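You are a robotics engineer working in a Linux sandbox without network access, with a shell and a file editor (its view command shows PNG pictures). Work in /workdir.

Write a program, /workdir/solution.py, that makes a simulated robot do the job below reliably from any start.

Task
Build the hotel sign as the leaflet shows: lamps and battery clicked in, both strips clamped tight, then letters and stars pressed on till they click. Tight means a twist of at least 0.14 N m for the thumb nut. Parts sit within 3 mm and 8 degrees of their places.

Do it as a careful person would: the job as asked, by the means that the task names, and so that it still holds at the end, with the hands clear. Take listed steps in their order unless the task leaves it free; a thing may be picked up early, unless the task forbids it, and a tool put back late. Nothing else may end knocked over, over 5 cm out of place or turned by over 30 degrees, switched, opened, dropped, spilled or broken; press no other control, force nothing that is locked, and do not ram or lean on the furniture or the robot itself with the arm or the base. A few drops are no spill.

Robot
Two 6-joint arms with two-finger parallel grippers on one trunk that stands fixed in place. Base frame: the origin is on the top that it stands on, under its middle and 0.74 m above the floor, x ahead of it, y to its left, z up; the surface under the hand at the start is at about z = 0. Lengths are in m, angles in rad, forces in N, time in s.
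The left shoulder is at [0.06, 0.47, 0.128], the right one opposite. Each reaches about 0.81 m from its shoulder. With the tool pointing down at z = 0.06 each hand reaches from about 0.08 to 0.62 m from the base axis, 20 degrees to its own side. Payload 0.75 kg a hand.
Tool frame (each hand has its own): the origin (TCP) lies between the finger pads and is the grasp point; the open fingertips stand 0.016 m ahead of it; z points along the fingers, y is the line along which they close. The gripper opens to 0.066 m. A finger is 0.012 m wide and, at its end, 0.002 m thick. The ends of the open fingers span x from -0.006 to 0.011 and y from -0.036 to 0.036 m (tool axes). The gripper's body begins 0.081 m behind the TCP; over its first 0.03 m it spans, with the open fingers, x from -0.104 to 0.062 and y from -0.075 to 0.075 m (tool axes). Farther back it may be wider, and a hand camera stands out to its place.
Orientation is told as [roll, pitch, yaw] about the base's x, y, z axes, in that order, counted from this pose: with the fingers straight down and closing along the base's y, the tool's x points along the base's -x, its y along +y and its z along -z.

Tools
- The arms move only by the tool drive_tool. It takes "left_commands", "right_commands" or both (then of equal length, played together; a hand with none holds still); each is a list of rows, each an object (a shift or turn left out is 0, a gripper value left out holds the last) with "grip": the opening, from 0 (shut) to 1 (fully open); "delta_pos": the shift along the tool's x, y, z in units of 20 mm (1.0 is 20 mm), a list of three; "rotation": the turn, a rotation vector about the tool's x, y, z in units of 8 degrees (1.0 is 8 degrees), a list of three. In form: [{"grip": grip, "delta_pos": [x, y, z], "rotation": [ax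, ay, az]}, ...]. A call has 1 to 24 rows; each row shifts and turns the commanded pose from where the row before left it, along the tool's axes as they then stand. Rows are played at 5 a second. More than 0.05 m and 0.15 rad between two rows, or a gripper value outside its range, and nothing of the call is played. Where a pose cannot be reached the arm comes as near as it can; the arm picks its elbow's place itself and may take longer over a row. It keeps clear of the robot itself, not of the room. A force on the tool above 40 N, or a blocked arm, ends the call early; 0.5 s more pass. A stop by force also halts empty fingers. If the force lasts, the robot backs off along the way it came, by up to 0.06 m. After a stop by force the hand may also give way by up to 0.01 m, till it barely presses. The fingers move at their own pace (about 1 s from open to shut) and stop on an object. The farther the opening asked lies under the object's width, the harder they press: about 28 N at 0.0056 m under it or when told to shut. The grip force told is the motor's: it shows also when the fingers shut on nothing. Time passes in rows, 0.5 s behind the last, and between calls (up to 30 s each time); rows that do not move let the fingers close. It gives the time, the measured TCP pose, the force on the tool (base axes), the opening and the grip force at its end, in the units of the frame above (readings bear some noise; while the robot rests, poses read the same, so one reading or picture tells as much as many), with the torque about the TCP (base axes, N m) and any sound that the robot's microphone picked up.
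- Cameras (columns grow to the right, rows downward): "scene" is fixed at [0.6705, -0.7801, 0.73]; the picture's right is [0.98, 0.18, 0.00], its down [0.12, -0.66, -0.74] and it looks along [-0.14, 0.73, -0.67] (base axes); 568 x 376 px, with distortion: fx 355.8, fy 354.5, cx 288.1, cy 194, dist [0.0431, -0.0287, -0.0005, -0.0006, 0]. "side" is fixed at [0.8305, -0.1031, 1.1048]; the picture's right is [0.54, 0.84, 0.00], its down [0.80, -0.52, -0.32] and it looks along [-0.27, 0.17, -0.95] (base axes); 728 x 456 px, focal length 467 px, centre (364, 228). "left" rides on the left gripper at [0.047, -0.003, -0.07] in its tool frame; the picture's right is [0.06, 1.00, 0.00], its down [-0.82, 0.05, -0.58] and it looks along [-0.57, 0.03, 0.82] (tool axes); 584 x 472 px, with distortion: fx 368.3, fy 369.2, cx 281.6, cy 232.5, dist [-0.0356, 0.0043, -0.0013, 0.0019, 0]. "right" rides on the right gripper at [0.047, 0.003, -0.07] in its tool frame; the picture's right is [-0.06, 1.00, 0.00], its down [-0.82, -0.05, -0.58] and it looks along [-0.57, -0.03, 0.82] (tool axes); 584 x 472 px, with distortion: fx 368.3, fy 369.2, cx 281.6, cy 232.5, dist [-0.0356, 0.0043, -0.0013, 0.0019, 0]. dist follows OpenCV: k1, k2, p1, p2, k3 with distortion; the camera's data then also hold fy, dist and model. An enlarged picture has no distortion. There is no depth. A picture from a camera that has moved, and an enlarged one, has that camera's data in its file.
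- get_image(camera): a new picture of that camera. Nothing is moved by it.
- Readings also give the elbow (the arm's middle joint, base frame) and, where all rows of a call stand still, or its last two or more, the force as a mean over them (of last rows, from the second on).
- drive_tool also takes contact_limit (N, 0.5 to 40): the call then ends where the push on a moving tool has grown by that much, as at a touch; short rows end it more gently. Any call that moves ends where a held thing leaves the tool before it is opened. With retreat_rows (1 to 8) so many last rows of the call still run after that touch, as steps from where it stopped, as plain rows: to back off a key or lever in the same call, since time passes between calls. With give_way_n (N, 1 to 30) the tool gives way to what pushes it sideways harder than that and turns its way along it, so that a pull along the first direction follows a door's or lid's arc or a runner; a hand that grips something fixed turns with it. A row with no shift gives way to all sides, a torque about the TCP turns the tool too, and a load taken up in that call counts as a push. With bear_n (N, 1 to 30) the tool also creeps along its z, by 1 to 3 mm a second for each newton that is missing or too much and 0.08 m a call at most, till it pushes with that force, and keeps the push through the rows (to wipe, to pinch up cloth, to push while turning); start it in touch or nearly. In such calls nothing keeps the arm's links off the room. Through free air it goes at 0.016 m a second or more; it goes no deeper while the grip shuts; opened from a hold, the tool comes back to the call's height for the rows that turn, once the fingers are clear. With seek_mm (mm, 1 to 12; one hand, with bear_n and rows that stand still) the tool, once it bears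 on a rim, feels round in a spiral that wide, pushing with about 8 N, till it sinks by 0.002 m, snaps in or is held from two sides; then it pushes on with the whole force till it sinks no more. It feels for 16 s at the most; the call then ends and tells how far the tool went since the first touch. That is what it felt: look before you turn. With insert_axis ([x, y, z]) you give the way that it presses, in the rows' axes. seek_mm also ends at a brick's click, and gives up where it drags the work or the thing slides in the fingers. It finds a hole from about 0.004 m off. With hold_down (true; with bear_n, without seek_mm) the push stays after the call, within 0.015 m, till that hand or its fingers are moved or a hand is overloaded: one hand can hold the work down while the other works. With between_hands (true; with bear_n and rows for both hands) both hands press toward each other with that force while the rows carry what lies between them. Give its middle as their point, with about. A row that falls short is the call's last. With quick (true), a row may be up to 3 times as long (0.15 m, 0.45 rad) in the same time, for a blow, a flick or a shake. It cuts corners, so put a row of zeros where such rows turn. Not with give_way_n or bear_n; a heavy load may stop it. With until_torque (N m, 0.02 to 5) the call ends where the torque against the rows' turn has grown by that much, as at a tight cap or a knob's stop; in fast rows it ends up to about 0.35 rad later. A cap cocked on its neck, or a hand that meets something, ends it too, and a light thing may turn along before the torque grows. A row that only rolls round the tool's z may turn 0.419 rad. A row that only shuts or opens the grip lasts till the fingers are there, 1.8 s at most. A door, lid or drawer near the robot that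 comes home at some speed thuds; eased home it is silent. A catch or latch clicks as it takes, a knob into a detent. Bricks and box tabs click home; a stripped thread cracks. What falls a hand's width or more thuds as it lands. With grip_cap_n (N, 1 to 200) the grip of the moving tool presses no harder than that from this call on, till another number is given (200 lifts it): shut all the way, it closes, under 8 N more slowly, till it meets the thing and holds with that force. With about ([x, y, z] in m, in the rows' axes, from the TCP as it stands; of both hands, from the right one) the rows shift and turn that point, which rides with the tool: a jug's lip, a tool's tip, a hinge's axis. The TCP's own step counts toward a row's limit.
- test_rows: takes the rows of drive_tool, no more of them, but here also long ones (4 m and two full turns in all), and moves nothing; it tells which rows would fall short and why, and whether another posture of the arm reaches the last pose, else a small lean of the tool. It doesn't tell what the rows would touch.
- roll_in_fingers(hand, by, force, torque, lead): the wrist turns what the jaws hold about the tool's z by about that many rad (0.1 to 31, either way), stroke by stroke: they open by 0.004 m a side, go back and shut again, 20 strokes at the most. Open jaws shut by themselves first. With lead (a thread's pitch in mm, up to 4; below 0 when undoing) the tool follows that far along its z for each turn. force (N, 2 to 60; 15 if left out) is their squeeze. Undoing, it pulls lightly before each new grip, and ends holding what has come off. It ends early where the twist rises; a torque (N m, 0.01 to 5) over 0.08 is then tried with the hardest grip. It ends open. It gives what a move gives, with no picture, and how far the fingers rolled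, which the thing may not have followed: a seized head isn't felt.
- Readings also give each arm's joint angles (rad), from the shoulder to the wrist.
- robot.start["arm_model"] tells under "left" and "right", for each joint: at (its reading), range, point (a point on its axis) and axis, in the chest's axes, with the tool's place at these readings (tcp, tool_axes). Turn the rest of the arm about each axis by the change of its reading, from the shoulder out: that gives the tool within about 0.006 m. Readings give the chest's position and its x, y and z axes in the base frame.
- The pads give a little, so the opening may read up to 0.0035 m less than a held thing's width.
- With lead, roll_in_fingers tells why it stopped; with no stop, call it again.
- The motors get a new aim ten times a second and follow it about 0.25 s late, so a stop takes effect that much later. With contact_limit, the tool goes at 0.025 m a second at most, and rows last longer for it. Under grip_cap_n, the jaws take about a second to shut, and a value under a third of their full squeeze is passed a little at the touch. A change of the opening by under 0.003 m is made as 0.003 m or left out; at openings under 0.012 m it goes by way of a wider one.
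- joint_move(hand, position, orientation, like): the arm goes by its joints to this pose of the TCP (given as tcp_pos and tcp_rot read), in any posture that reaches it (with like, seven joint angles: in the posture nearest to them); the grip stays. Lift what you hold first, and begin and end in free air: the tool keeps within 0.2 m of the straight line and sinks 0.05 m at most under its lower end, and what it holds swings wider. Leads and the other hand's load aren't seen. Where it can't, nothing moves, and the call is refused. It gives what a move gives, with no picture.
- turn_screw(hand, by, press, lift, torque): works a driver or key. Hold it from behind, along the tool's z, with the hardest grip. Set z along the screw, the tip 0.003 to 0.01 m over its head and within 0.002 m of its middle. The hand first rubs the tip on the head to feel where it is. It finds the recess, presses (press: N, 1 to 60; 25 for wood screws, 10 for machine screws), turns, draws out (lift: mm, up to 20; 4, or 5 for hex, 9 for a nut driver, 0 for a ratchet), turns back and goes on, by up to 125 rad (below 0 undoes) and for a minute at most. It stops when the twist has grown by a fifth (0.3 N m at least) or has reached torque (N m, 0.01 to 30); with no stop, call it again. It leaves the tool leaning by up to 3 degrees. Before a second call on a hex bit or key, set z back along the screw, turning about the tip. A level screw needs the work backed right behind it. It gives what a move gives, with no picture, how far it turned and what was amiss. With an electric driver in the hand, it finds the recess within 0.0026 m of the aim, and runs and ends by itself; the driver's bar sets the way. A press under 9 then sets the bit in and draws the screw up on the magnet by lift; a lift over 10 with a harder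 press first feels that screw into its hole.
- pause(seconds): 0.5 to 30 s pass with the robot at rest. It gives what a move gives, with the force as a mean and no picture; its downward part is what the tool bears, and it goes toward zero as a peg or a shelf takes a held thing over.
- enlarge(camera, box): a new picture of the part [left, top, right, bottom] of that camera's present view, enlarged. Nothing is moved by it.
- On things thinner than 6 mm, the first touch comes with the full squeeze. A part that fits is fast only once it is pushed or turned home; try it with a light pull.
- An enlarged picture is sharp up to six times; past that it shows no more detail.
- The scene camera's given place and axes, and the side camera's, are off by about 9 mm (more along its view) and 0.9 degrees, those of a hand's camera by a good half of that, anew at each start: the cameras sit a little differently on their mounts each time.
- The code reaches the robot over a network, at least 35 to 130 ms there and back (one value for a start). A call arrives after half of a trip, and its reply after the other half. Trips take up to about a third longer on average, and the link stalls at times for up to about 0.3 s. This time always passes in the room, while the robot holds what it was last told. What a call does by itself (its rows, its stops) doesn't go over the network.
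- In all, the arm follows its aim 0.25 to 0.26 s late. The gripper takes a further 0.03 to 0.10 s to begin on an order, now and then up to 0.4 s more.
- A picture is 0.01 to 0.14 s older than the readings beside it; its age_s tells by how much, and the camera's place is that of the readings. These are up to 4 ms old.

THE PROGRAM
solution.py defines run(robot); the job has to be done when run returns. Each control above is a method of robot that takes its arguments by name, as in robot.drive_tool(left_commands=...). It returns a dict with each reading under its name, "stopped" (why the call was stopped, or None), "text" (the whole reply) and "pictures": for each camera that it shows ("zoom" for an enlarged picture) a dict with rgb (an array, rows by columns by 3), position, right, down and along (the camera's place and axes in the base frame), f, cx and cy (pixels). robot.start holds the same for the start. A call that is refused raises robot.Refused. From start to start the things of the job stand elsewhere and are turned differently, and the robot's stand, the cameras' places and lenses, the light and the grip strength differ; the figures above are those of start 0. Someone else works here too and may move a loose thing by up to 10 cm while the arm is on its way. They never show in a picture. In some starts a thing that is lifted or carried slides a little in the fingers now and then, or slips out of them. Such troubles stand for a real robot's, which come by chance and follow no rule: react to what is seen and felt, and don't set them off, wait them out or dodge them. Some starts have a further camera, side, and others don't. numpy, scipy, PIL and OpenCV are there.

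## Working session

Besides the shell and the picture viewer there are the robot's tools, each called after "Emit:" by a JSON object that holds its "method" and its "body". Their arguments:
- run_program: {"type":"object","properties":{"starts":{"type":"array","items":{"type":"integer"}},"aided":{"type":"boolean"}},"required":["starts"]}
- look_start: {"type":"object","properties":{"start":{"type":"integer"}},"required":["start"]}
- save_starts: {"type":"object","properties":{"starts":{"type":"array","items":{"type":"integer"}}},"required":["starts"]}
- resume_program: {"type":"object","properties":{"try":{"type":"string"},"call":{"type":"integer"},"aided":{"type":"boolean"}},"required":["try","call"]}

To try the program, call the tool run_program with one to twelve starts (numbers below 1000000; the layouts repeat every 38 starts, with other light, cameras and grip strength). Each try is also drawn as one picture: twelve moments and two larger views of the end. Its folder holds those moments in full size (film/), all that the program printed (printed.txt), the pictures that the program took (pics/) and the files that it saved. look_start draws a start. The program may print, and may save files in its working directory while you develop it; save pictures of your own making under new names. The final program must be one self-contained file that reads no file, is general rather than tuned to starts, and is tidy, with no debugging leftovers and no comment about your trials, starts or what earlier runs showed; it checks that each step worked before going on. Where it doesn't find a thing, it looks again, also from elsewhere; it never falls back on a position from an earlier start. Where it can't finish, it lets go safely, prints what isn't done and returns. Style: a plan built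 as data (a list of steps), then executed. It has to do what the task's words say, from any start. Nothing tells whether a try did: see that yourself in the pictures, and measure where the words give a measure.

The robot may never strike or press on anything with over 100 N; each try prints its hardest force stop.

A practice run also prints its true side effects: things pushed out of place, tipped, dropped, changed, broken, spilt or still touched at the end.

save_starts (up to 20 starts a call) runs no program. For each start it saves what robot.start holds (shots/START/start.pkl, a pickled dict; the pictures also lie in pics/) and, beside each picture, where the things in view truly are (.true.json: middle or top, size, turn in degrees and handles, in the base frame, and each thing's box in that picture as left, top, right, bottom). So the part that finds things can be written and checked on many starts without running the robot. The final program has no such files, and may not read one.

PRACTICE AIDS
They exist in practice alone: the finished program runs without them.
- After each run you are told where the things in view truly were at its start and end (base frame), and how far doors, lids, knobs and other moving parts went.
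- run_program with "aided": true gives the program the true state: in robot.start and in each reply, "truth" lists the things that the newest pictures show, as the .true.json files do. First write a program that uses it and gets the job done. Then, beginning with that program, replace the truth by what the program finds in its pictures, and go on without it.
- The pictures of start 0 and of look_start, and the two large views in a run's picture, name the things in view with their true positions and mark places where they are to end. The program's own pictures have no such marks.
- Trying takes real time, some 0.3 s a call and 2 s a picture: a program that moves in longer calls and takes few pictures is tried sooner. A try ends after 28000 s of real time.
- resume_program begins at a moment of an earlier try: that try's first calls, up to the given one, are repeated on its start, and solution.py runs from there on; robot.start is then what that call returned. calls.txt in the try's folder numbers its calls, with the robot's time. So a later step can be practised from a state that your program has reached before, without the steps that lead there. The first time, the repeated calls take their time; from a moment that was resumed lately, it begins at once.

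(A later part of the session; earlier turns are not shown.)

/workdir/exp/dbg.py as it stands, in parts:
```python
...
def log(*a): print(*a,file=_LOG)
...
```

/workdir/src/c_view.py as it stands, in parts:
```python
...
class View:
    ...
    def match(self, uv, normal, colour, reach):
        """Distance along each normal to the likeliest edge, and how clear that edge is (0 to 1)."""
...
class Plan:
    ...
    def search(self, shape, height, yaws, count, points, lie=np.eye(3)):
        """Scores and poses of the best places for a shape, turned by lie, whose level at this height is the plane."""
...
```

```bash
cd /workdir; sed -n 1527,1700p runs/028_start8/log.txt | cut -c1-170 | grep -v "^     . \(grip\|glide\|inch\|jump\)" | head -120; cat src/d_models.py
```

```text
!!! TROUBLE in see_laid the L hasn't come down on its seat v490
   case 0.67 [ 429.8   16.6   -0.  -100.6    0.1] err [-0.1  1.  -1.3  0.9  1.5  2.6] v491
  shots v492
  route L [ 380  -69   27 -101    3] ('left', 'lean', 28, 'open', 55, 'tip', [-9, 0, 7], 'elbow 0.90')
  thing 0.94 [ 377.1  -69.4   27.4 -100.9    2. ] change [ 0.9 -2.4  0.4 -2.9 -1.8 -0.3] v493
  thing 0.90 [ 377.6  -68.4   29.3 -101.1    2.1] change [-1.   0.3  2.  -2.   1.3 -0.2] v494
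  load 0.86 K [ 9.2  1.3 26.6] v495
  onward 1.0 ([379, -67, 27, -101, 0], 'SEAT', 'lean', 30, 'elbow 0.95') tip [-10.    0.8   7.3] firm [0.]
  sight 0.77 rel [-22.5  -3.4  62.7  -0.7   0.9   0.6] K [ 9.3  1.3 26.6] case 0.69 [ 430.3   16.1   -0.  -101.1    0.2] v496
  sight 0.85 rel [-1.5  0.2 25.  -0.6  0.6 -0.1] K [ 9.2  1.3 26.6] case 0.67 [ 430.6   16.9    0.  -101.     0.1] v497
  sight 0.91 rel [-1.3 -0.8 13.7 -0.1  0.1 -0.5] K [ 9.3  1.2 26.6] case 0.64 [ 430.    16.1   -0.1 -101.1    0.1] v498
  sight 0.89 rel [-0.7  0.2 14.2 -0.2 -0.3  0.1] K [ 9.3  1.2 26.5] case 0.63 [ 429.9   16.2   -0.2 -101.     0.2] v499
  sight 0.88 rel [ 0.2  1.9 14.8  0.2 -0.9  0.2] K [ 9.3  1.2 26.6] case 0.63 [ 430.    16.2    0.1 -101.     0.1] v500
  sight 0.88 rel [-0.4  0.5 14.3  0.1 -0.5 -0.1] K [ 9.3  1.2 26.6] case 0.64 [ 429.8   16.3   -0.1 -100.9    0.1] v501
  sight 0.89 rel [ 1.4  0.7 14.6  0.3 -1.3 -0.2] K [ 9.3  1.2 26.6] case 0.62 [ 429.9   16.4   -0.1 -100.9    0. ] v502
  sight 0.89 rel [-0.7  0.1 13.5  0.2 -0.4 -0.2] K [ 9.3  1.2 26.5] case 0.63 [ 429.7   16.5   -0.1 -100.9    0.1] v503
  sight 0.88 rel [ 1.8  2.  15.7  0.2 -1.4  0.4] K [ 9.4  1.2 26.5] case 0.62 [ 429.6   16.6   -0.1 -100.9    0.1] v504
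     l sink #1540 t 1972.0 tip [380.6 -57.9  41.2] dq [ 0 14 -2 -2  3  2] lag [ 0  2 -5  0 -3 -3] F [-7.3  9.4  6.6] Mz -0.11 w 39.6 26.3  
  sight 0.92 rel [ 0.7  0.4  7.2 -0.5 -0.5  0.2] K [ 9.3  1.3 26.5] case 0.61 [ 429.7   16.2    0.1 -100.9    0.1] v505
     l bear #1542 t 1974.2 tip [380.3 -57.4  39.4] dq [ 0  1  2  0 -1 -4] lag [ 0  7  6 14  4  4] F [ 3.9 -4.8  9.6] Mz -0.02 w 39.6 26.9  
     l bear #1543 t 1976.0 tip [380.7 -56.5  37.8] dq [-2  0  3 12 -4  2] lag [ 6 29 15 24  4  8] F [-2.  -1.  19.6] Mz 0.09 w 39.6 26.7  
     l bear #1544 t 1977.6 tip [379.9 -54.8  31.6] dq [-1  4 11  4 -9  9] lag [ 0 41 18 19 11  8] F [ 2.8 -3.5 24. ] Mz -0.02 w 39.6 27.2  
     l bear #1545 t 1979.5 tip [379.4 -54.8  30.9] dq [  3  -5  17 -21 -17  16] lag [ 4 62 32 35  3 10] F [ 6.6 -8.8 37.7] Mz -0.47 w 39.6 27.1  
     l bear #1546 t 1980.6 tip [380.1 -54.   31.6] dq [ 2 -2  2 -2  0  0] lag [  0 -27  -4   0   0   0] F [ 2.8 -3.  39.7] Mz 0.02 w 39.6 26.6 stopped in row 3 (left hand
     l bear #1547 t 1982.2 tip [379.7 -54.7  32.5] dq [ 0  0 -2 -4  2  0] lag [  2 -15   0  -2   1  -1] F [-4.   4.9  1.7] Mz 0.1 w 39.6 27.0  
  sight 0.70 rel [-3.5 -2.  -1.3 -0.1 -0.3 -0.1] K [ 8.5  2.1 25.6] case 0.54 [ 429.7   16.2    0.1 -101.     0.1] v506
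  laid rel [-0.1  0.4  1.2  0.3  1.2  0.5] case 0.64 [ 429.6   16.4    0.1 -101.1    0.4] v507
  laid rel [ 0.2  0.3  1.5 -0.9  1.5  0.3] case 0.64 [ 429.8   16.9    0.3 -100.9    0.3] v508
     l bear #1558 t 1993.8 tip [385.4 -58.3  41.7] dq [ 0  7  0 12  1 -3] lag [0 1 8 1 2 3] F [-2.8  4.4  7.4] Mz 0.11 w 0.0 21.2  
     l bear #1559 t 1995.8 tip [384.9 -58.3  41.5] dq [  0  -9  21  -9 -22  16] lag [ 5 37 21 24 14  5] F [ 3.7 -5.6 25.6] Mz -0.04 w 0.0 21.4  
     l bear #1560 t 1997.3 tip [384.9 -58.3  41.5] dq [0 0 0 0 0 0] lag [ 7 43 21 22 12  5] F [-0.2 -1.9 25.2] Mz 0.0 w 0.0 20.8  
     l bear #1561 t 1999.0 tip [384.9 -58.3  41.5] dq [0 0 0 0 0 1] lag [ 3 61 25 30 18  4] F [ 3.7 -5.5 31.8] Mz -0.12 w 0.0 21.2  
     l bear #1562 t 2000.4 tip [384.9 -58.3  41.5] dq [0 0 0 0 0 4] lag [ 5 75 25 34 18 -1] F [ 0.  -2.1 35.4] Mz 0.11 w 0.0 21.1  
     l bear #1563 t 2001.7 tip [386.  -58.5  43.7] dq [ 2 -2 -2 -3  0 -2] lag [  0 -27  -4   0   0   0] F [-3.9  3.5 40.1] Mz 0.03 w 0.0 0.7 stopped in row 4 (left hand):
     l bear #1564 t 2003.2 tip [384.4 -57.4  43.6] dq [ 0  0 -2  0 12 -2] lag [  2 -11 -10  -4   2  -5] F [-6.4  7.3  0.8] Mz 0.05 w 0.0 0.0  
  laid rel [ 0.7  0.2  1.5 -0.4 -0.6  0.5] case 0.63 [ 430.    16.6   -0.3 -100.9    0.2] v509
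  laid rel [ 0.7  1.2  1.4  3.2 -0.3  0.4] case 0.54 [ 430.6   16.2    0.1 -100.7    0. ] v510
     l bear #1572 t 2013.0 tip [362.6 -73.1  44.6] dq [ 0  0  5 -5 -6  5] lag [ 0  8  3 17  9 -5] F [ 3.1 -4.8 14.3] Mz -0.06 w 0.0 21.5  
     l bear #1573 t 2014.7 tip [362.5 -73.1  44.2] dq [-2  0  0  7 -1  0] lag [ 2 25  7 26  9 -7] F [ 0.8 -1.4 20.9] Mz -0.09 w 0.0 21.3  
     l bear #1574 t 2016.3 tip [361.7 -73.3  43.8] dq [-3  0  0  7  0 -4] lag [ 5 39 12 29 12 -5] F [-4.1  3.4 23.4] Mz 0.11 w 0.0 21.2  
     l bear #1575 t 2018.0 tip [362.3 -72.9  43.2] dq [-2  0  0 12 -2 -5] lag [-2 60 24 26 21 -1] F [ 1.8 -1.1 35. ] Mz -0.07 w 0.0 20.8  
     l bear #1576 t 2019.4 tip [362.2 -72.9  43.4] dq [ 0  0 -1  0  2  2] lag [ 8 70 28 21 20  3] F [-4.5  2.9 32. ] Mz 0.12 w 0.0 21.3  
     l bear #1577 t 2020.8 tip [360.4 -74.4  45.1] dq [-2 -2  0 -7  0  3] lag [  0 -27  -4   0   0   0] F [-0.9  0.5  1.2] Mz 0.02 w 0.0 0.3 stopped in row 4 (left hand):
     l bear #1578 t 2022.2 tip [361.3 -74.3  45.7] dq [  4   0   0 -11   0   0] lag [ -1 -15  -1  -1   3  -6] F [ 0.8 -2.   2.9] Mz -0.08 w 0.0 0.3  
  laid rel [ 0.8  1.   1.2  1.6 -0.8 -0.6] case 0.61 [ 430.6   16.4    0.  -100.8    0. ] v511
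  laid rel [ 0.2 -0.3  1.4 -2.7  1.4 -0.7] case 0.61 [ 430.6   16.6    0.2 -100.8    0.2] v512
     l bear #1590 t 2035.9 tip [387.1 -58.8  42.9] dq [ 0  6  3  5 -2  4] lag [ 0  2  5  8  5 -4] F [ 2.1 -3.1 11.3] Mz -0.08 w 0.0 21.3  
     l bear #1591 t 2037.7 tip [386.8 -58.9  42.7] dq [ -2  -7  16  -1 -19   3] lag [ 5 28 15 18  7  6] F [-2.2  0.9 21.4] Mz 0.12 w 0.0 21.4  
     l bear #1592 t 2039.4 tip [386.8 -58.8  42.6] dq [0 0 0 1 0 7] lag [-1 44 19 22 14  0] F [ 0.5 -1.5 26.2] Mz -0.08 w 0.0 21.6  
     l bear #1593 t 2041.1 tip [386.7 -58.6  42.2] dq [0 0 1 0 0 4] lag [-1 61 22 29 20 -6] F [-1.7  0.5 30.8] Mz 0.02 w 0.0 21.2  
     l bear #1594 t 2042.8 tip [386.3 -58.4  42.1] dq [ 0  0  0  0  2 -4] lag [-5 77 29 34 24 -5] F [ 2.6 -3.7 37.9] Mz -0.1 w 0.0 21.1  
     l bear #1595 t 2044.0 tip [388.  -58.5  44.4] dq [ 2 -2 -3  0  0 -5] lag [  0 -27  -4   0   0   0] F [ 0.8 -1.3  1.8] Mz 0.05 w 0.0 0.5 stopped in row 3 (left hand):
     l bear #1596 t 2045.5 tip [387.6 -58.7  43.4] dq [ 0  2  0 -3  0  0] lag [  3 -14  -8  -7  10   0] F [-0.2  0.7  3.2] Mz -0.04 w 0.0 0.1  
  laid rel [ 0.6 -0.2  1.4 -0.5  0.2 -0.1] case 0.62 [ 430.8   16.4    0.1 -100.8    0.2] v513
  laid rel [ 0.9  0.9  1.3  2.8 -0.2 -0.1] case 0.56 [ 431.3   16.2   -0.1 -100.6    0.1] v514
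     l bear #1607 t 2058.6 tip [362.9 -72.9  44.5] dq [-2  0  3  3 -7  3] lag [ 2  8  5  9 11 -3] F [ 3.3 -4.4 13.2] Mz -0.08 w 0.0 21.1  
     l bear #1608 t 2060.2 tip [363.2 -73.1  44.6] dq [ 0  0  0  0 -2  7] lag [  5  28   5  23  16 -12] F [ 1.9 -4.9 19.7] Mz -0.05 w 0.0 21.5  
     l bear #1609 t 2061.9 tip [363.1 -72.8  44. ] dq [ -2   4  -9  12  11 -14] lag [ 5 43 11 20 11 -4] F [-6.2  6.2 19.4] Mz 0.09 w 0.0 20.8  
     l bear #1610 t 2063.9 tip [362.5 -73.   43.7] dq [-2  0  0  4  0  0] lag [-2 70 30 26 21 -1] F [ 0.5  0.4 33.3] Mz 0.14 w 0.0 21.5  
     l bear #1611 t 2065.1 tip [361.7 -74.   45.6] dq [-1 -2 -1 -4  0  0] lag [  0 -27  -4   0   0   0] F [ 4.8 -6.8 37.8] Mz -0.01 w 0.3 0.0 stopped in row 4 (left hand)
     l bear #1612 t 2066.6 tip [361.8 -73.8  45.4] dq [ 1  0  1 -3  0 -1] lag [  2 -16   0  -9   0  -1] F [-0.6  0.1  3.3] Mz -0.06 w 0.0 0.3  
!!! TROUBLE in see_laid the L hasn't come down on its seat v515
   case 0.67 [ 429.9   16.9   -0.  -100.6    0.1] err [-0.   0.9 -1.   0.8  1.4  2.8] v516
  shots v517
  route L [ 380  -68   27 -101    3] ('left', 'lean', 28, 'open', 55, 'tip', [-9, 0, 7], 'elbow 0.89')
  thing 0.95 [ 377.5  -68.2   26.1 -101.2    1.8] change [ 0.8 -2.8 -1.1 -2.7 -1.6 -0.2] v518
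  thing 0.89 [ 376.8  -67.5   28.5 -101.4    2.1] change [-0.4 -0.8  2.3 -2.1  1.6 -0.1] v519
  load 0.89 K [ 8.1  1.2 28.4] v520
  onward 1.4 ([379, -67, 27, -101, 0], 'SEAT', 'lean', 30, 'elbow 0.96') tip [-9.9  0.5  9.3] firm [0.3]
  sight 0.78 rel [-21.3  -4.6  62.6  -0.6   0.8   0.5] K [ 8.1  1.2 28.4] case 0.69 [ 430.4   16.5   -0.  -101.1    0.2] v521
  sight 0.86 rel [ 0.7  1.4 26.1 -0.3  0.1  0.3] K [ 8.1  1.1 28.6] case 0.65 [ 429.4   17.6    0.  -101.4    0.2] v522
  sight 0.91 rel [-1.3 -1.6 13.5 -0.2  0.5 -0.5] K [ 8.   1.1 28.5] case 0.64 [ 430.3   16.6    0.  -101.1    0.3] v523
  sight 0.89 rel [ 0.3  0.9 14.1  0.2 -0.3 -0.1] K [ 8.1  1.1 28.5] case 0.64 [ 429.9   17.2   -0.1 -101.1    0.2] v524
     l sink #1640 t 2097.2 tip [380.  -55.4  42.8] dq [ 0 11  1  0  0 -4] lag [ 0  0 -8 -2  1 -4] F [-6.   8.   3.9] Mz 0.01 w 39.6 27.0  
  sight 0.92 rel [-0.7 -0.1  7.3 -0.4  0.5  0.1] K [ 8.   1.2 28.4] case 0.62 [ 429.8   17.2   -0.1 -101.     0.2] v525
     l bear #1642 t 2099.7 tip [378.6 -54.7  38.7] dq [-3  3  7  5 -6  0] lag [3 4 1 9 9 0] F [ 2.9 -5.5  6.4] Mz -0.05 w 39.3 26.8  
     l bear #1643 t 2101.6 tip [378.4 -54.9  35.8] dq [ -2  -1  13   0 -19   6] lag [ 3 31 14 25 12  3] F [ 5.8 -9.2 19.6] Mz -0.17 w 39.6 26.6  
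     l bear #1644 t 2103.3 tip [378.9 -55.1  34.1] dq [  0   1   5  -2 -10   7] lag [ 5 49 13 28 13  0] F [ 1.4 -5.2 22.5] Mz -0.17 w 39.6 27.8  
     l bear #1645 t 2104.9 tip [379.7 -54.7  30.9] dq [  0   7  -4   6   1 -13] lag [ 0 68 16 28 16 14] F [-5.7  6.6 26. ] Mz 0.19 w 39.6 27.2  
     l bear #1646 t 2107.2 tip [379.4 -55.1  31.8] dq [ 0  0 -3 -2  4  0] lag [  0 -28  -4   0   0   0] F [ 0.1 -0.7 38.3] Mz 0.01 w 39.6 27.2 stopped in row 6 (left hand
     l bear #1647 t 2108.7 tip [379.8 -54.4  31.9] dq [  5   0   2 -14   2   9] lag [ -1 -16  -3  -2   1   6] F [ 0.6 -0.1  3.5] Mz 0.17 w 39.6 27.0  
  sight 0.96 rel [-0.5 -0.6  2.5 -0.7  0.7  0.2] K [12.   0.6 23.1] case 0.55 [ 430.    17.4    0.1 -101.2    0.3] v526
  laid rel [ 0.5  0.6  1.6  0.8 -0.   0.3] case 0.64 [ 429.9   17.     0.  -101.2    0.1] v527
  laid rel [ 0.4  0.1  1.5 -1.2  1.1  0.3] case 0.64 [ 429.7   17.2   -0.  -101.2    0.2] v528
     l bear #1656 t 2118.3 tip [383.7 -58.8  44.1] dq [ 0  0  5  2 -3  3] lag [ 0  7  3 11  6 -3] F [-3.   3.   9.4] Mz 0.1 w 0.0 21.7  
     l bear #1657 t 2120.2 tip [383.3 -59.1  43.4] dq [-2  0  2  3 -4  7] lag [-1 30 21 28 12 -5] F [ 1.9 -2.8 21.2] Mz 0.1 w 0.0 21.5  
     l bear #1658 t 2121.9 tip [383.6 -58.4  42.5] dq [ 0  0  2  4 -1 -3] lag [ 0 45 24 31 12 -5] F [ 5.6 -6.9 28.9] Mz -0.09 w 0.0 21.3  
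     l bear #1659 t 2123.3 tip [383.6 -58.4  42.5] dq [0 0 0 0 0 0] lag [ 8 53 30 31  3 -2] F [ 0.3 -3.9 31.6] Mz -0.13 w 0.0 21.7  
     l bear #1660 t 2124.7 tip [385.5 -58.8  44. ] dq [ 2 -2  1 -2 -7 -2] lag [  0 -28  -4   0   0   0] F [ 0.6 -0.9 39.1] Mz 0.11 w 0.0 0.0 stopped in row 4 (left hand):
     l bear #1661 t 2126.1 tip [384.8 -59.1  43.8] dq [-2  0  0  3  0 -2] lag [  2 -17   0  -3   0   2] F [ 2.1 -1.8  2.6] Mz -0.01 w 0.0 0.1  
  KEPT L [ 92. -35.  27.   0.   0.] v529
STEP 22 press on the star call 1662 t 2127.4 cpu 261 MB 269
  route star [465 302   5   8   1] ('left', 'lean', 8, 'open', 47, 'tip', [3, 0, 5], 'elbow 1.57')
  thing 0.71 [463.4 305.3   1.1   8.1   1.4] change [-0.6  3.8 -4.2 -1.1 -1.1 -0.3] v530
  thing 0.80 [463.4 304.5   2.3   8.3   1.9] change [-0.1 -0.9  1.2 -0.6  0.8  0.3] v531

# ---------------------------------------------------------------- the kit (mm; z = 0 is a thing's underside)

FLOOR, RIM, STRIP, BAR = 6.2, 22, 5, 8
ROW, END = 35, 131
LAMP_PLACES = ((-76, -ROW), (0, -ROW), (76, -ROW), (-30, ROW))
BATTERY_PLACE = (62, ROW)
LETTER_X = dict(zip("HOTEL", (-92, -46, 0, 46, 92)))
STAR_X = (-60, 0, 60)
BORNE = {"letter strip": list(LETTER_X.items()), "star strip": [("star", x) for x in STAR_X]}
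OUTLINES = {
    "H": [(-17, -20), (-7, -20), (-7, -4.5), (7, -4.5), (7, -20), (17, -20),
          (17, 20), (7, 20), (7, 4.5), (-7, 4.5), (-7, 20), (-17, 20)],
    "O": box(-17, 17, -20, 20, 6),
    "T": [(-5, -20), (5, -20), (5, 10), (17, 10), (17, 20), (-17, 20), (-17, 10), (-5, 10)],
    "E": [(-17, -20), (17, -20), (17, -11), (-7, -11), (-7, -4.5), (12, -4.5),
          (12, 4.5), (-7, 4.5), (-7, 11), (17, 11), (17, 20), (-17, 20)],
    "L": [(-17, -20), (17, -20), (17, -10), (-7, -10), (-7, 20), (-17, 20)],
}
PINS = {
    "letter strip": [(x, y, 2.5) for x, y in ((-104, 0), (-80, 0), (-58, 0), (-34, 0), (0, 15), (0, -13),
                                              (34, 12), (34, -12), (80, 12), (101, -15))],
    "star strip": [(x, 0, 4) for x in STAR_X],
}
O_HOLE = box(-7, 7, -11, 11)[::-1]
LETTERING = (
    [(-25.7, -5), (-18, -5), (-18, -3), (-23.1, -3), (-23.1, 5), (-25.7, 5)],
    [(-17.2, -5), (-9, -5), (-9, -3), (-14.7, -3), (-14.7, -0.8), (-9.5, -0.8), (-9.5, 1), (-14.7, 1),
     (-14.7, 3), (-9.1, 3), (-9.1, 5), (-17.2, 5)],
    [(-8, -5), (-3, -5), (-0.3, -3.7), (1, -1.2), (1, 1.2), (-0.3, 3.7), (-3, 5), (-8, 5)],
    [(-5.5, 3), (-3.2, 2.9), (-1.7, 1.2), (-1.7, -1.2), (-3.2, -2.9), (-5.5, -3)],
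    [(9, -5.2), (11.5, -4.3), (12.6, -1.8), (11.6, 0.9), (8, 1.8), (12, 2.8), (9.3, 5.1), (6.4, 3.8),
     (5.2, 0), (6.3, -4)],
    [(20, -5), (22.7, -5), (26.1, 5), (23.6, 5), (21.4, -2.6), (19.1, 5), (16.6, 5)],
)


def case_shape():
    s = Shape(3).prism(box(-142, 142, -61, 61), 6, RIM, DARK, crease=0.2, foot=0.5, weight=0.4)
    for side in (-1, 1):
        channel = box(-121, 121, ROW * side - 22, ROW * side + 22)
        s.prism(channel[::-1], FLOOR, RIM, DARK, crease=0.3, foot=0).mark(channel, FLOOR, LIGHT)
        for y in (ROW * side - 6, ROW * side + 6):
            s.mark(box(-118, 118, y - 1.5, y + 1.5), FLOOR, ORANGE)
    for (x, y), half in [(p, 12) for p in LAMP_PLACES] + [(BATTERY_PLACE, 19)]:
        for k in (-half, half):
            s.prism(ring(x + k, y, 2.5, 10), FLOOR, FLOOR + 6, DARK, crease=0, step=1)
    for outline in LETTERING:
        s.mark(outline, RIM, LIGHT, step=1)
    for x in (-END, END):
        s.prism(ring(x, 0, 2.9, 10), RIM, 46.5, LIGHT, step=1.5)
        for y in (-ROW, ROW):
            s.prism(ring(x, y, 2.5, 10), RIM, 35, ANY, weight=0.5, step=1.5)
    return s


def letter_shape(letter):
    s = Shape(1.2, bevel=0.24 * (letter != "O")).prism(OUTLINES[letter], 0, 14, RED)
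    return s.prism(O_HOLE, 0, 14, RED) if letter == "O" else s


def lamp_shape(colour):
    s = Shape(1.2).prism(box(-21, 21, -9, 9, 3), 0, 12.7, colour).sockets([(-12, 0, 2.4), (12, 0, 2.4)])
    for x in (-13, 0, 13):
        s.prism(ring(x, 0, 3.8, 16), 12.7, 13.3, YELLOW, crease=0)
    return s


def battery_shape():
    s = Shape(1.2).prism(box(-28, 28, -14, 14, 3), 0, 15, (-0.55, 0, 0.85))
    for row in s.rows:
        row[12:15] *= abs(row[0]) > 8.2 * MM
    for k in (-1, 1):
        s.edge((8.2 * k, -14, 15), (8.2 * k, 14, 15), UP, (-k, 0, 0), BLUE, printed=True)
    return s.sockets([(-19, 0, 2.4), (19, 0, 2.4)])


def bar_shape(colour, hole):
    s = Shape(1.5).prism(box(-10, 10, -58, 58), 0, BAR, colour)
    for y in (-ROW, 0, ROW):
        s.mark(ring(0, y, 3.5, 16), BAR, hole)
    return s


def printed(s, kind, x, z):
    """Add to a shape the print that shows where a letter or a star goes."""
    if kind == "star":
        return s.mark(ring(x, 0, 19.8, 10, 9.8), z, (0.8, 0.5, -0.3), step=1.2)
    for outline in (O_HOLE, box(-17, 17, -20, 20)) if kind == "O" else (OUTLINES[kind],):
        s.mark(np.array(outline) + (x, 0), z, PINK, step=1.5)
    return s


def strip_shape(kind, colour, hole):
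    s = Shape(2).prism(box(-141, 141, -25, 25), 0, STRIP, colour)
    for x in (-END, END):
        s.mark(ring(x, 0, 3.4, 16), STRIP, hole)
    for part, x in BORNE[kind]:
        printed(s, part, x, STRIP)
    return s


def board_shape(rails=()):
    s = Shape(5).prism(box(-150, 150, -125, 125), 0, 6, (0.8, 0.1, -0.9), crease=0, foot=0.3)
    for x, y in rails:
        s.solid(box(x - 5, x + 5, -120, y), 16)
    return s


def leaflet_shape():
    """The card in its own plane: its rim and its two large pictures of the sign."""
    s, middle, scale = Shape(3).solid(box(0, 1, 0, 1), 0), np.array([101.4, 46.4]), 0.568
    s.mark(box(-210, 210, 0, 297), 0, LIGHT, step=6).mark(box(33, 168.7, 40.4, 78.8), 0, DARK)
    s.mark([(-161, 62), (-47, 41.7), (-35.5, 62.5), (-153, 82.2)], 0, DARK)
    s.edge((-174.4, 38.4, 0), (-44.5, 13.4, 0), UP, (-0.19, -0.98, 0), DARK, printed=True)
    for letter, x in LETTER_X.items():
        s.mark(middle + scale * (np.array(OUTLINES[letter]) + (x, -ROW)), 0, (0, -0.7, -0.7), weight=0.3)
    for x in STAR_X:
        s.mark(middle + scale * ring(x, ROW, 20, 10, 10), 0, ORANGE, weight=0.3)
    return s


def finger_shape(opening):
    """The edges of the two fingers in the tool's frame; the opening is in mm."""
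    s = Shape(1).solid(box(0, 1, 0, 1), -1000)
    for k in (-1, 1):
        front, back, heel, ridge = ((x, k * (opening / 2 + y), z) for x, y, z in FINGER)
        s.edge(front, back, -UP, (0, -k, 0), DARK, printed=True, step=0.7)
        s.edge(back, heel, -UP, (0, -k, 0), DARK, printed=True)
        s.edge(front, ridge, -UP, (1, 0, 0), DARK, printed=True)
    return s.done()


RAILED = ("letter strip", "star strip", "bar")
ON_TRAY = RAILED + ("battery", "nut")
TRAY = board_shape(((-110, 120), (-25, 120), (100, 20))).done()
FINGER = ((9.2, 0, 15.5), (-1.1, 0, 15.5), (-15, 3.65, -25), (15.1, 14.1, -15))
TIP = np.array([4.0, 0, 15.5]) * MM
SHAPES = {
    "case": case_shape().done(),
    "leaflet": leaflet_shape().done(),
    "board": board_shape().done(),
    "lamp": lamp_shape(WHITE).done(),
    "battery": battery_shape().done(),
    "letter strip": strip_shape("letter strip", WHITE, DARK).done(),
    "star strip": strip_shape("star strip", BLUE, ANY).done(),
    "bar": bar_shape(WHITE, DARK).done(),
    "nut": Shape(1).prism(ring(0, 0, 10.9, 24), 0, 14, DARK).mark(ring(0, 0, 3.5, 16), 14, ANY).done(),
    "star": Shape(1.2, bevel=0.14).prism(ring(0, 0, 19, 10, 9.5), 0, 12, ANY, crease=1).done(),
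    **{letter: letter_shape(letter).done() for letter in OUTLINES},
}
PRINTS = {kind: printed(Shape(1).solid(box(0, 1, 0, 1), 0), kind, 0, 0).done() for kind in (*OUTLINES, "star")}

# Bars and lamps are bright while they lie, but may look dark under the gripper.
HANDLED = {**SHAPES, "bar": bar_shape(ANY, ANY).done(), "lamp": lamp_shape(ANY).done()}
```

```bash
cd /workdir; cat exp/dbg.py | head -120; grep -n "snap" runs/028_start8/log.txt | cut -c1-220 | head -30
```

```text
import time, pickle, resource
_LOG=open('log.txt','w',buffering=1)
np.set_printoptions(precision=1,suppress=True,linewidth=220)
def log(*a): print(*a,file=_LOG)
def six(d): return np.r_[d[:3]/MM,d[3:]/DEG]
def p4(T): return np.r_[T[:3,3]/MM,yaw_of(T)/DEG,tilt_of(T)/DEG]
def ints(a): return np.round(a).astype(int)
def lean_of(T): return round(math.acos(np.clip(-T[2,2],-1,1))/DEG*(1 if T[2,0]>=0 else -1))
_CALLS=[0]; _DEPTH=[0]
def _note(s,tag,r,q0):
    n=s.name
    extra=[(k,v) for k,v in r.items() if not k.startswith(('left','right','chest','time','text','stopped','pictures','truth','stops so'))]
    log('    ',n[0],tag,'#%d'%_CALLS[0],'t',r['time'],'tip',s.tip*1000,'dq',ints((s.q-q0)*1000),'lag',ints((s.aim-s.q)*1000),'F',s.force,'Mz',r[n+'_moment'][2],'w %.1f'%(s.width*1000),r[n+'_gripper_force'],r['stopped'] or '',extra or '')
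def _wrap(name):
    f=getattr(Hand,name)
    def g(s,*a,**k):
        q0=s.q; _DEPTH[0]+=1
        try: r=f(s,*a,**k)
        finally: _DEPTH[0]-=1
        if not _DEPTH[0]: _note(s,name,s.reply,q0)
        return r
    setattr(Hand,name,g)
for _n in ('jump','play','glide','inch','bear','roll','grip','sink'): _wrap(_n)
_N=[0]; _LAST=[]
def shot(v,items,tag,keep=False):
    im=np.clip(v.rgb,0,255).astype(np.uint8)[:,:,::-1].copy()
    free=v.free; v.free=getattr(v,'free0',free)
    _N[0]+=1
    pickle.dump(dict(png=cv2.imencode('.png',im)[1],f=v.f,c=v.c,free=cv2.imencode('.png',v.free)[1],camera=v.camera,poses=[T for _,T in items],built=_B[0].world.built if _B else []),open(f'v{_N[0]:03d}_{tag}.pkl','wb'))
    for shape,T in items:
        _,uv,n,col,w,J=v.edges(shape,T)
        if not len(uv): continue
        gap,clear=v.match(uv,n,col,2)
        for p,g,c in zip(uv,gap,clear):
            x,y=p.round().astype(int)
            cv2.rectangle(im,(x,y),(x,y),(0,255,0) if abs(g)<1 and c>0.4 else (255,0,255),-1)
    v.free=free
    cv2.imwrite(f'v{_N[0]:03d}_{tag}.jpg',im,[1,90]); return 'v%03d'%_N[0]
def dump(sc,name='world.pkl'):
    pickle.dump(dict(things=[(t.kind,t.pose,t.shape is TRAY) for t in sc.world.things],state=sc.calibration.state),open(name,'wb'))
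def after(cls,name):
    def deco(h):
        f=getattr(cls,name)
        def g(s,*a,**k):
            try: r=f(s,*a,**k)
            except Trouble as e:
                if not hasattr(e,'seen'):
                    e.seen=1; log('!!! TROUBLE in',name,e,shot(_LAST[0],[(t.shape,t.pose) for t in _B[0].world.things],'trouble') if _LAST else '')
                raise
            h(s,r,*a,**k); return r
        setattr(cls,name,g)
    return deco
_B=[]; _FIT=[]
@after(Hand,'look')
def _(s,v): _LAST[:]=[v]; v.free0=v.free.copy()
@after(View,'track')
def _(s,f,*a,**k): _FIT[:]=[f]
@after(World,'settle')
def _(s,f,*a,**k): _FIT[:]=[f]
@after(World,'find')
def _(s,out,views,wanted,*a,**k):
    if any(n>0 for n in wanted.values()): log('  find',{k:n for k,n in wanted.items() if n>0},' | '.join('%s %.2f/%.2f %s'%(o.kind,o.fit.support,o.fit.share,ints(p4(o.pose))) for o in out))
@after(Scout,'find_all')
def _(s,r,views,*a,**k): log('  shots',*[shot(v,[(t.shape,t.pose) for t in s.world.things],'survey') for v in views])
_CS=['']
@after(Scout,'see_case')
def _(s,T,h,v,*a,**k):
    _CS[0]='case %.2f %s'%(_FIT[0].support,None if T is None else p4(T))
    if T is None or not h.load and k.get('anew',True): log('  ',_CS[0],'err',h.error/DEG,shot(v,[(s.case.shape,s.case.pose if T is None else T)],'case'))
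@after(Scout,'confirm')
def _(s,r,thing): log('  confirm',thing.kind,r,'%.2f'%_FIT[0].support,p4(thing.pose),shot(_LAST[0],[(thing.shape,thing.pose)],'confirm'))
@after(Scout,'survey')
def _(s,r): dump(s)
@after(Planner,'route')
def _(s,r,thing,seat): log('  route',thing.kind,ints(p4(thing.pose)),r[0] and (r[0].name,'lean',lean_of(r[1]),'open',round(r[2]*1000),'tip',ints(apply(inv(thing.pose)@r[1],TIP)*1000).tolist(),'elbow %.2f'%r[0].ik(r[1])[2]))
@after(Planner,'onward')
def _(s,r,hand,thing,holds,*a):
    if len(holds)==1: log('  onward %.1f'%r[0],r[2] is not None and (ints(p4(r[2])).tolist(),'SEAT' if r[3] is not None else 'REST','lean',lean_of(r[2]@holds[0]),'elbow %.2f'%hand.ik(r[2]@holds[0])[2]),'tip',apply(holds[0],TIP)*1000,'firm',firmness(thing.kind,holds))
@after(Planner,'case_drag')
def _(s,r,*a): log('  DRAG',ints(p4(s.case.pose)),r and ('->',ints(p4(r[3][-1])).tolist(),r[0].name,ints(apply(r[1],TIP)*1000).tolist(),'lean',lean_of(r[1]),len(r[3])))
@after(Builder,'see_thing')
def _(s,r,hand,thing): log('  thing %.2f'%_FIT[0].support,p4(thing.pose),'change',six(r),shot(_LAST[0],[(thing.shape,thing.pose)],'thing'))
@after(Builder,'see_load')
def _(s,v,hand,doubt=None):
    if doubt is not None: log('  load %.2f'%hand.support,'K',hand.hold[:3,3]*1000,shot(v,[(hand.load.shape,hand.load.pose)],'load'))
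@after(Builder,'sight')
def _(s,T,hand,seat,anew=False):
    P=hand.pose@hand.hold
    log('  sight %.2f rel'%hand.support,six(offset(T,P)),'K',hand.hold[:3,3]*1000,_CS[0],shot(_LAST[0],[(hand.load.shape,P),(s.case.shape,T@inv(seat))],'sight'))
@after(Builder,'see_nut')
def _(s,r,hand,*a): log('  nut height %.1f'%(r[1]*1000),'miss',(r[0]-apply(hand.pose,SPINDLE))*1000,_CS[0],shot(_LAST[0],[(s.case.shape,s.case.pose)],'nut'))
@after(Builder,'keep')
def _(s,r,thing,seat): log('  KEPT',thing.kind,p4(seat),shot(_LAST[0],[(s.case.shape,s.case.pose)],'kept'))
@after(Builder,'see_laid')
def _(s,T,hand,thing,*a): log('  laid rel',six(offset(T,thing.pose)),_CS[0],shot(_LAST[0],[(thing.shape,thing.pose)],'laid'))
for _n in ('thumb','pick','put','fetch','enter','click','lay','tighten','bring','drag','recover'): after(Builder,_n)(lambda *a,**k:None)
class _Counted:
    def __init__(s,r): s.r=r; s.start=r.start; s.Refused=r.Refused
    def __getattr__(s,n):
        f=getattr(s.r,n)
        def g(*a,**k):
            try: out=f(*a,**k)
            except s.Refused as e: log('!!! REFUSED',n,e); raise
            _CALLS[0]+=1; return out
        return g
def _save(b,k):
    r=b.robot; rel=b.world.reliefs; b.world.reliefs={}; b.robot=None
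    for h in b.hands: h.robot=None
    st=dict(things=[(t.kind,t.pose,t.shape is TRAY,t.misses) for t in b.world.things],built=b.world.built,expected=b.expected,cal=(b.calibration.state,b.calibration.doubt,[b.calibration.last[h] for h in b.hands]),
        hands=[{k:v for k,v in h.__dict__.items() if k not in('reply','error')} for h in b.hands],step=k,calls=_CALLS[0])
    pickle.dump(st,open(f'step{k:02d}.pkl','wb')); b.robot=r; b.world.reliefs=rel
    for h in b.hands: h.robot=r
def _restore(robot,f):
    st=pickle.load(open(f,'rb')); b=Builder.__new__(Builder); b.robot=robot; b.world=World(); b.scene=np.zeros(3); b.failed=[]; b.trying=[]; b.expected=st['expected']
    for k,T,tr,m in st['things']:
        t=Thing(k,T); t.misses=m; b.world.things.append(t)
        if tr: t.shape=TRAY
    b.world.build(st['built']); hs=[]
106:     l bear #110 t 138.4 tip [412.3  71.8  12.6] dq [ 0  1  5  0 -7  0] lag [ 0 38 16 -1 -9 -5] F [ 2.5 -2.4 27.2] Mz 0.0 w 17.2 27.2  [('heard', 'snap')]
145:     l bear #145 t 172.4 tip [412.8  -3.9  14.2] dq [ 0  6  2  3 -4 -2] lag [ 0 27 -3 14 13 -1] F [-2.2  1.  14.2] Mz -0.05 w 17.2 26.8  [('heard', 'snap')]
181:     l bear #177 t 206.2 tip [409.4 -81.7  14.7] dq [ 0  4  2  0 -5  9] lag [ 5 29  5 21 11 -4] F [-1.1 -2.2 14.9] Mz -0.06 w 17.2 27.0  [('heard', 'snap')]
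412:     l bear #407 t 483.5 tip [516.7  21.7   9.7] dq [-2  9 -7  6  5  2] lag [-1 54 19  9 24  3] F [-2.3  1.5 21.3] Mz 0.09 w 17.2 26.7  [('heard', 'snap')]
477:     r bear #472 t 565.4 tip [465.  -97.6  11.7] dq [ -2   7   4   4 -13  -3] lag [-3 41 21 14 21  6] F [ 8.1  8.4 20.6] Mz 0.04 w 55.4 27.6  [('heard', 'snap')]
1137:     l bear #1134 t 1481.0 tip [410.2 108.3  36.2] dq [ -1  -1   9   1 -12   2] lag [  1  37   5  16 -13  -1] F [ 5.6 -4.5 28.6] Mz -0.03 w 33.0 27.0  [('heard', 'snap')]
1222:     l bear #1207 t 1565.6 tip [405.9  63.   31.9] dq [ 0  1  2  0 -3  0] lag [ 0 40 10  1 -3 -2] F [-1.9  1.2 24.8] Mz 0.0 w 33.3 26.7  [('heard', 'snap')]
1269:     l bear #1250 t 1611.5 tip [393.7  17.5  41.5] dq [ -1 -10  26  -2 -32  12] lag [ 4 29 17 14 10  0] F [ 6.6 -9.7 22.3] Mz -0.08 w 0.0 21.7  [('heard', 'snap')]
1323:     l bear #1300 t 1668.2 tip [389.2 -15.3  29.9] dq [-2  5 -3  4  3 -1] lag [ 3 42  2 16  2 -3] F [-4.2  3.9 20.6] Mz 0.03 w 39.6 27.2  [('heard', 'snap')]
1689:     l bear #1660 t 2124.7 tip [385.5 -58.8  44. ] dq [ 2 -2  1 -2 -7 -2] lag [  0 -28  -4   0   0   0] F [ 0.6 -0.9 39.1] Mz 0.11 w 0.0 0.0 stopped in row 4 (left hand): the force on the tool passed its limit at 44
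1720:     l bear #1689 t 2163.0 tip [476.7  71.9  27.5] dq [  2  -3  12  -5 -14   0] lag [ 0 32  9 -7  7  0] F [ 4.3 -4.3 22. ] Mz -0.01 w 31.0 27.0  [('heard', 'snap')]
1766:     l bear #1731 t 2210.8 tip [469.2   9.   33.7] dq [  3  -1   5 -11  -8   0] lag [-1 37  4 -2 10  2] F [-0.2  0.7 17.4] Mz -0.07 w 31.0 26.9  [('heard', 'snap')]
2037:     l bear #1979 t 2492.2 tip [448.9 -43.3  33.3] dq [-2  0  3  3 -9  2] lag [-3 36 25 26 12  8] F [ 6.4 -6.3 21.4] Mz 0.03 w 30.7 26.9  [('heard', 'snap')]
```

```bash
cd /workdir; cat > tmp/snaps.py <<'EOF'
import sys,re,glob
from collections import defaultdict
rows=defaultdict(list)
for d in sys.argv[1:]:
    kind=None; peak=0; thumbs=0; out=[]
    for l in open(d+'/log.txt'):
        m=re.match(r'STEP \d+ (?:press on the|click in a|click in the) (\w+)',l)
        if m: kind=m[1]; peak=0; stops=0; done=False; continue
        if l.startswith('STEP'): kind=None
        if kind and ' bear ' in l and not done:
            F=re.search(r'F \[([^\]]*)\]',l)[1].split(); w=float(re.search(r' w (\S+)',l)[1])
            fz=float(F[2]); 
            if 'stopped' in l: stops+=1
            if 'snap' in l:
                out.append('%s:%s%d%s'%(kind[:2],'t' if w<2 else '',max(fz,peak),'!'*stops)); done=True
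            peak=fz
        if kind and 'KEPT' in l and not done: out.append(kind[:2]+':NOSNAP')
    print(d[5:],' '.join(out))
EOF
python3 tmp/snaps.py runs/02[3-8]_start*/ | sed 's#/##'; sed -n 1689p runs/028_start8/log.txt
```

```text
023_start27 la:16 la:20 la:25 la:21! ba:17
023_start5 la:24 la:16 la:24 la:21 ba:23!
024_start27 la:13 la:14 la:20 la:23 ba:t30 H:t20 O:36 T:t18 E:26 L:24 st:t10 st:28 st:t8
024_start5 la:12 la:15 la:t23
025_start1 la:14 la:31 la:23 la:15 ba:25
025_start22 la:27 la:22 la:29 la:19 ba:29 H:17 O:20 T:25 E:17 L:26 st:16 st:17 st:17
025_start3 la:14 la:23 la:25 la:14 ba:25
025_start37 la:14 la:24 la:24 la:27 ba:23 H:19 O:20 T:24 E:23 L:17 st:19 st:NOSNAP st:14
025_start5 la:24 la:15 la:22 la:13 ba:15 H:19 O:23 T:22 E:20 L:19 st:23 st:10 st:23
025_start8 la:26 la:14 la:17
026_start0 la:16 la:16 la:16 la:15 ba:23 H:22
026_start1 la:13 la:30 la:13 la:15 ba:t23 H:25 O:20 T:26 E:21 L:14 st:8 st:8 st:11
026_start2 la:26 la:14 la:21 la:13 ba:22 H:18 O:25 T:27 E:24 L:21 st:6 st:8 st:27
026_start3 la:15 la:22 la:18 la:16 ba:22 H:25 O:23 T:19 E:19 L:27 st:16 st:14 st:8
026_start30 la:17 la:21 la:27 la:22 ba:20 H:18 O:25 T:26 E:28 L:25 st:26 st:6 st:7
026_start8 la:25 la:14 la:14 la:16 ba:21 H:26 O:18 T:21 E:24 L:23 st:23 st:32
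027_start0 la:14 la:14 la:15 la:15 ba:20 H:17 O:22 T:t20 E:16 L:t29!! st:5 st:20 st:15
027_start15 la:15 la:23 la:21 la:32 ba:22 H:18 O:25 T:20 E:31 L:30 st:20 st:15
027_start16 la:13 la:22 la:13 la:22 ba:15
027_start19 la:22 la:24 la:31 la:19 ba:23 H:17 O:t24!! T:20 E:22 L:21 st:13 st:24 st:25
027_start7 la:15 la:22 la:26 la:21 ba:19 H:22 O:20 T:29 E:21 L:22 st:8 st:17 st:20
027_start8 la:14 la:23 la:14 la:26 ba:21
028_start15 la:16 la:20 la:38! la:16 ba:19 H:17 O:28 T:23 E:18 L:26 st:21 st:22 st:16
028_start16 la:25 la:30 la:18 la:18 ba:29 H:23 O:23 T:21 E:24 L:16 st:5 st:16 st:13
028_start4 la:14 la:16 la:25 la:18 ba:25 H:21 O:17 T:23 E:31 L:20 st:19 st:14 st:19
028_start6 la:17 la:17 la:28 la:14 ba:19 H:22 O:19 T:19 E:15 L:15 st:15 st:10 st:10
028_start8 la:27 la:14 la:14 la:21 ba:20 H:28 O:24 T:t22 E:20 L:t39!!!!!!!!!!!!!!!! st:22 st:17 st:21
028_start9 la:15 la:20 la:24 la:24 ba:21 H:23 O:23 T:23! E:29 L:20 st:19 st:13 st:15
     l bear #1660 t 2124.7 tip [385.5 -58.8  44. ] dq [ 2 -2  1 -2 -7 -2] lag [  0 -28  -4   0   0   0] F [ 0.6 -0.9 39.1] Mz 0.11 w 0.0 0.0 stopped in row 4 (left hand): the force on the tool passed its limit at 44 N (the readings are from after the stop); the commanded pose is now the measured one [('heard', 'snap')]
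```

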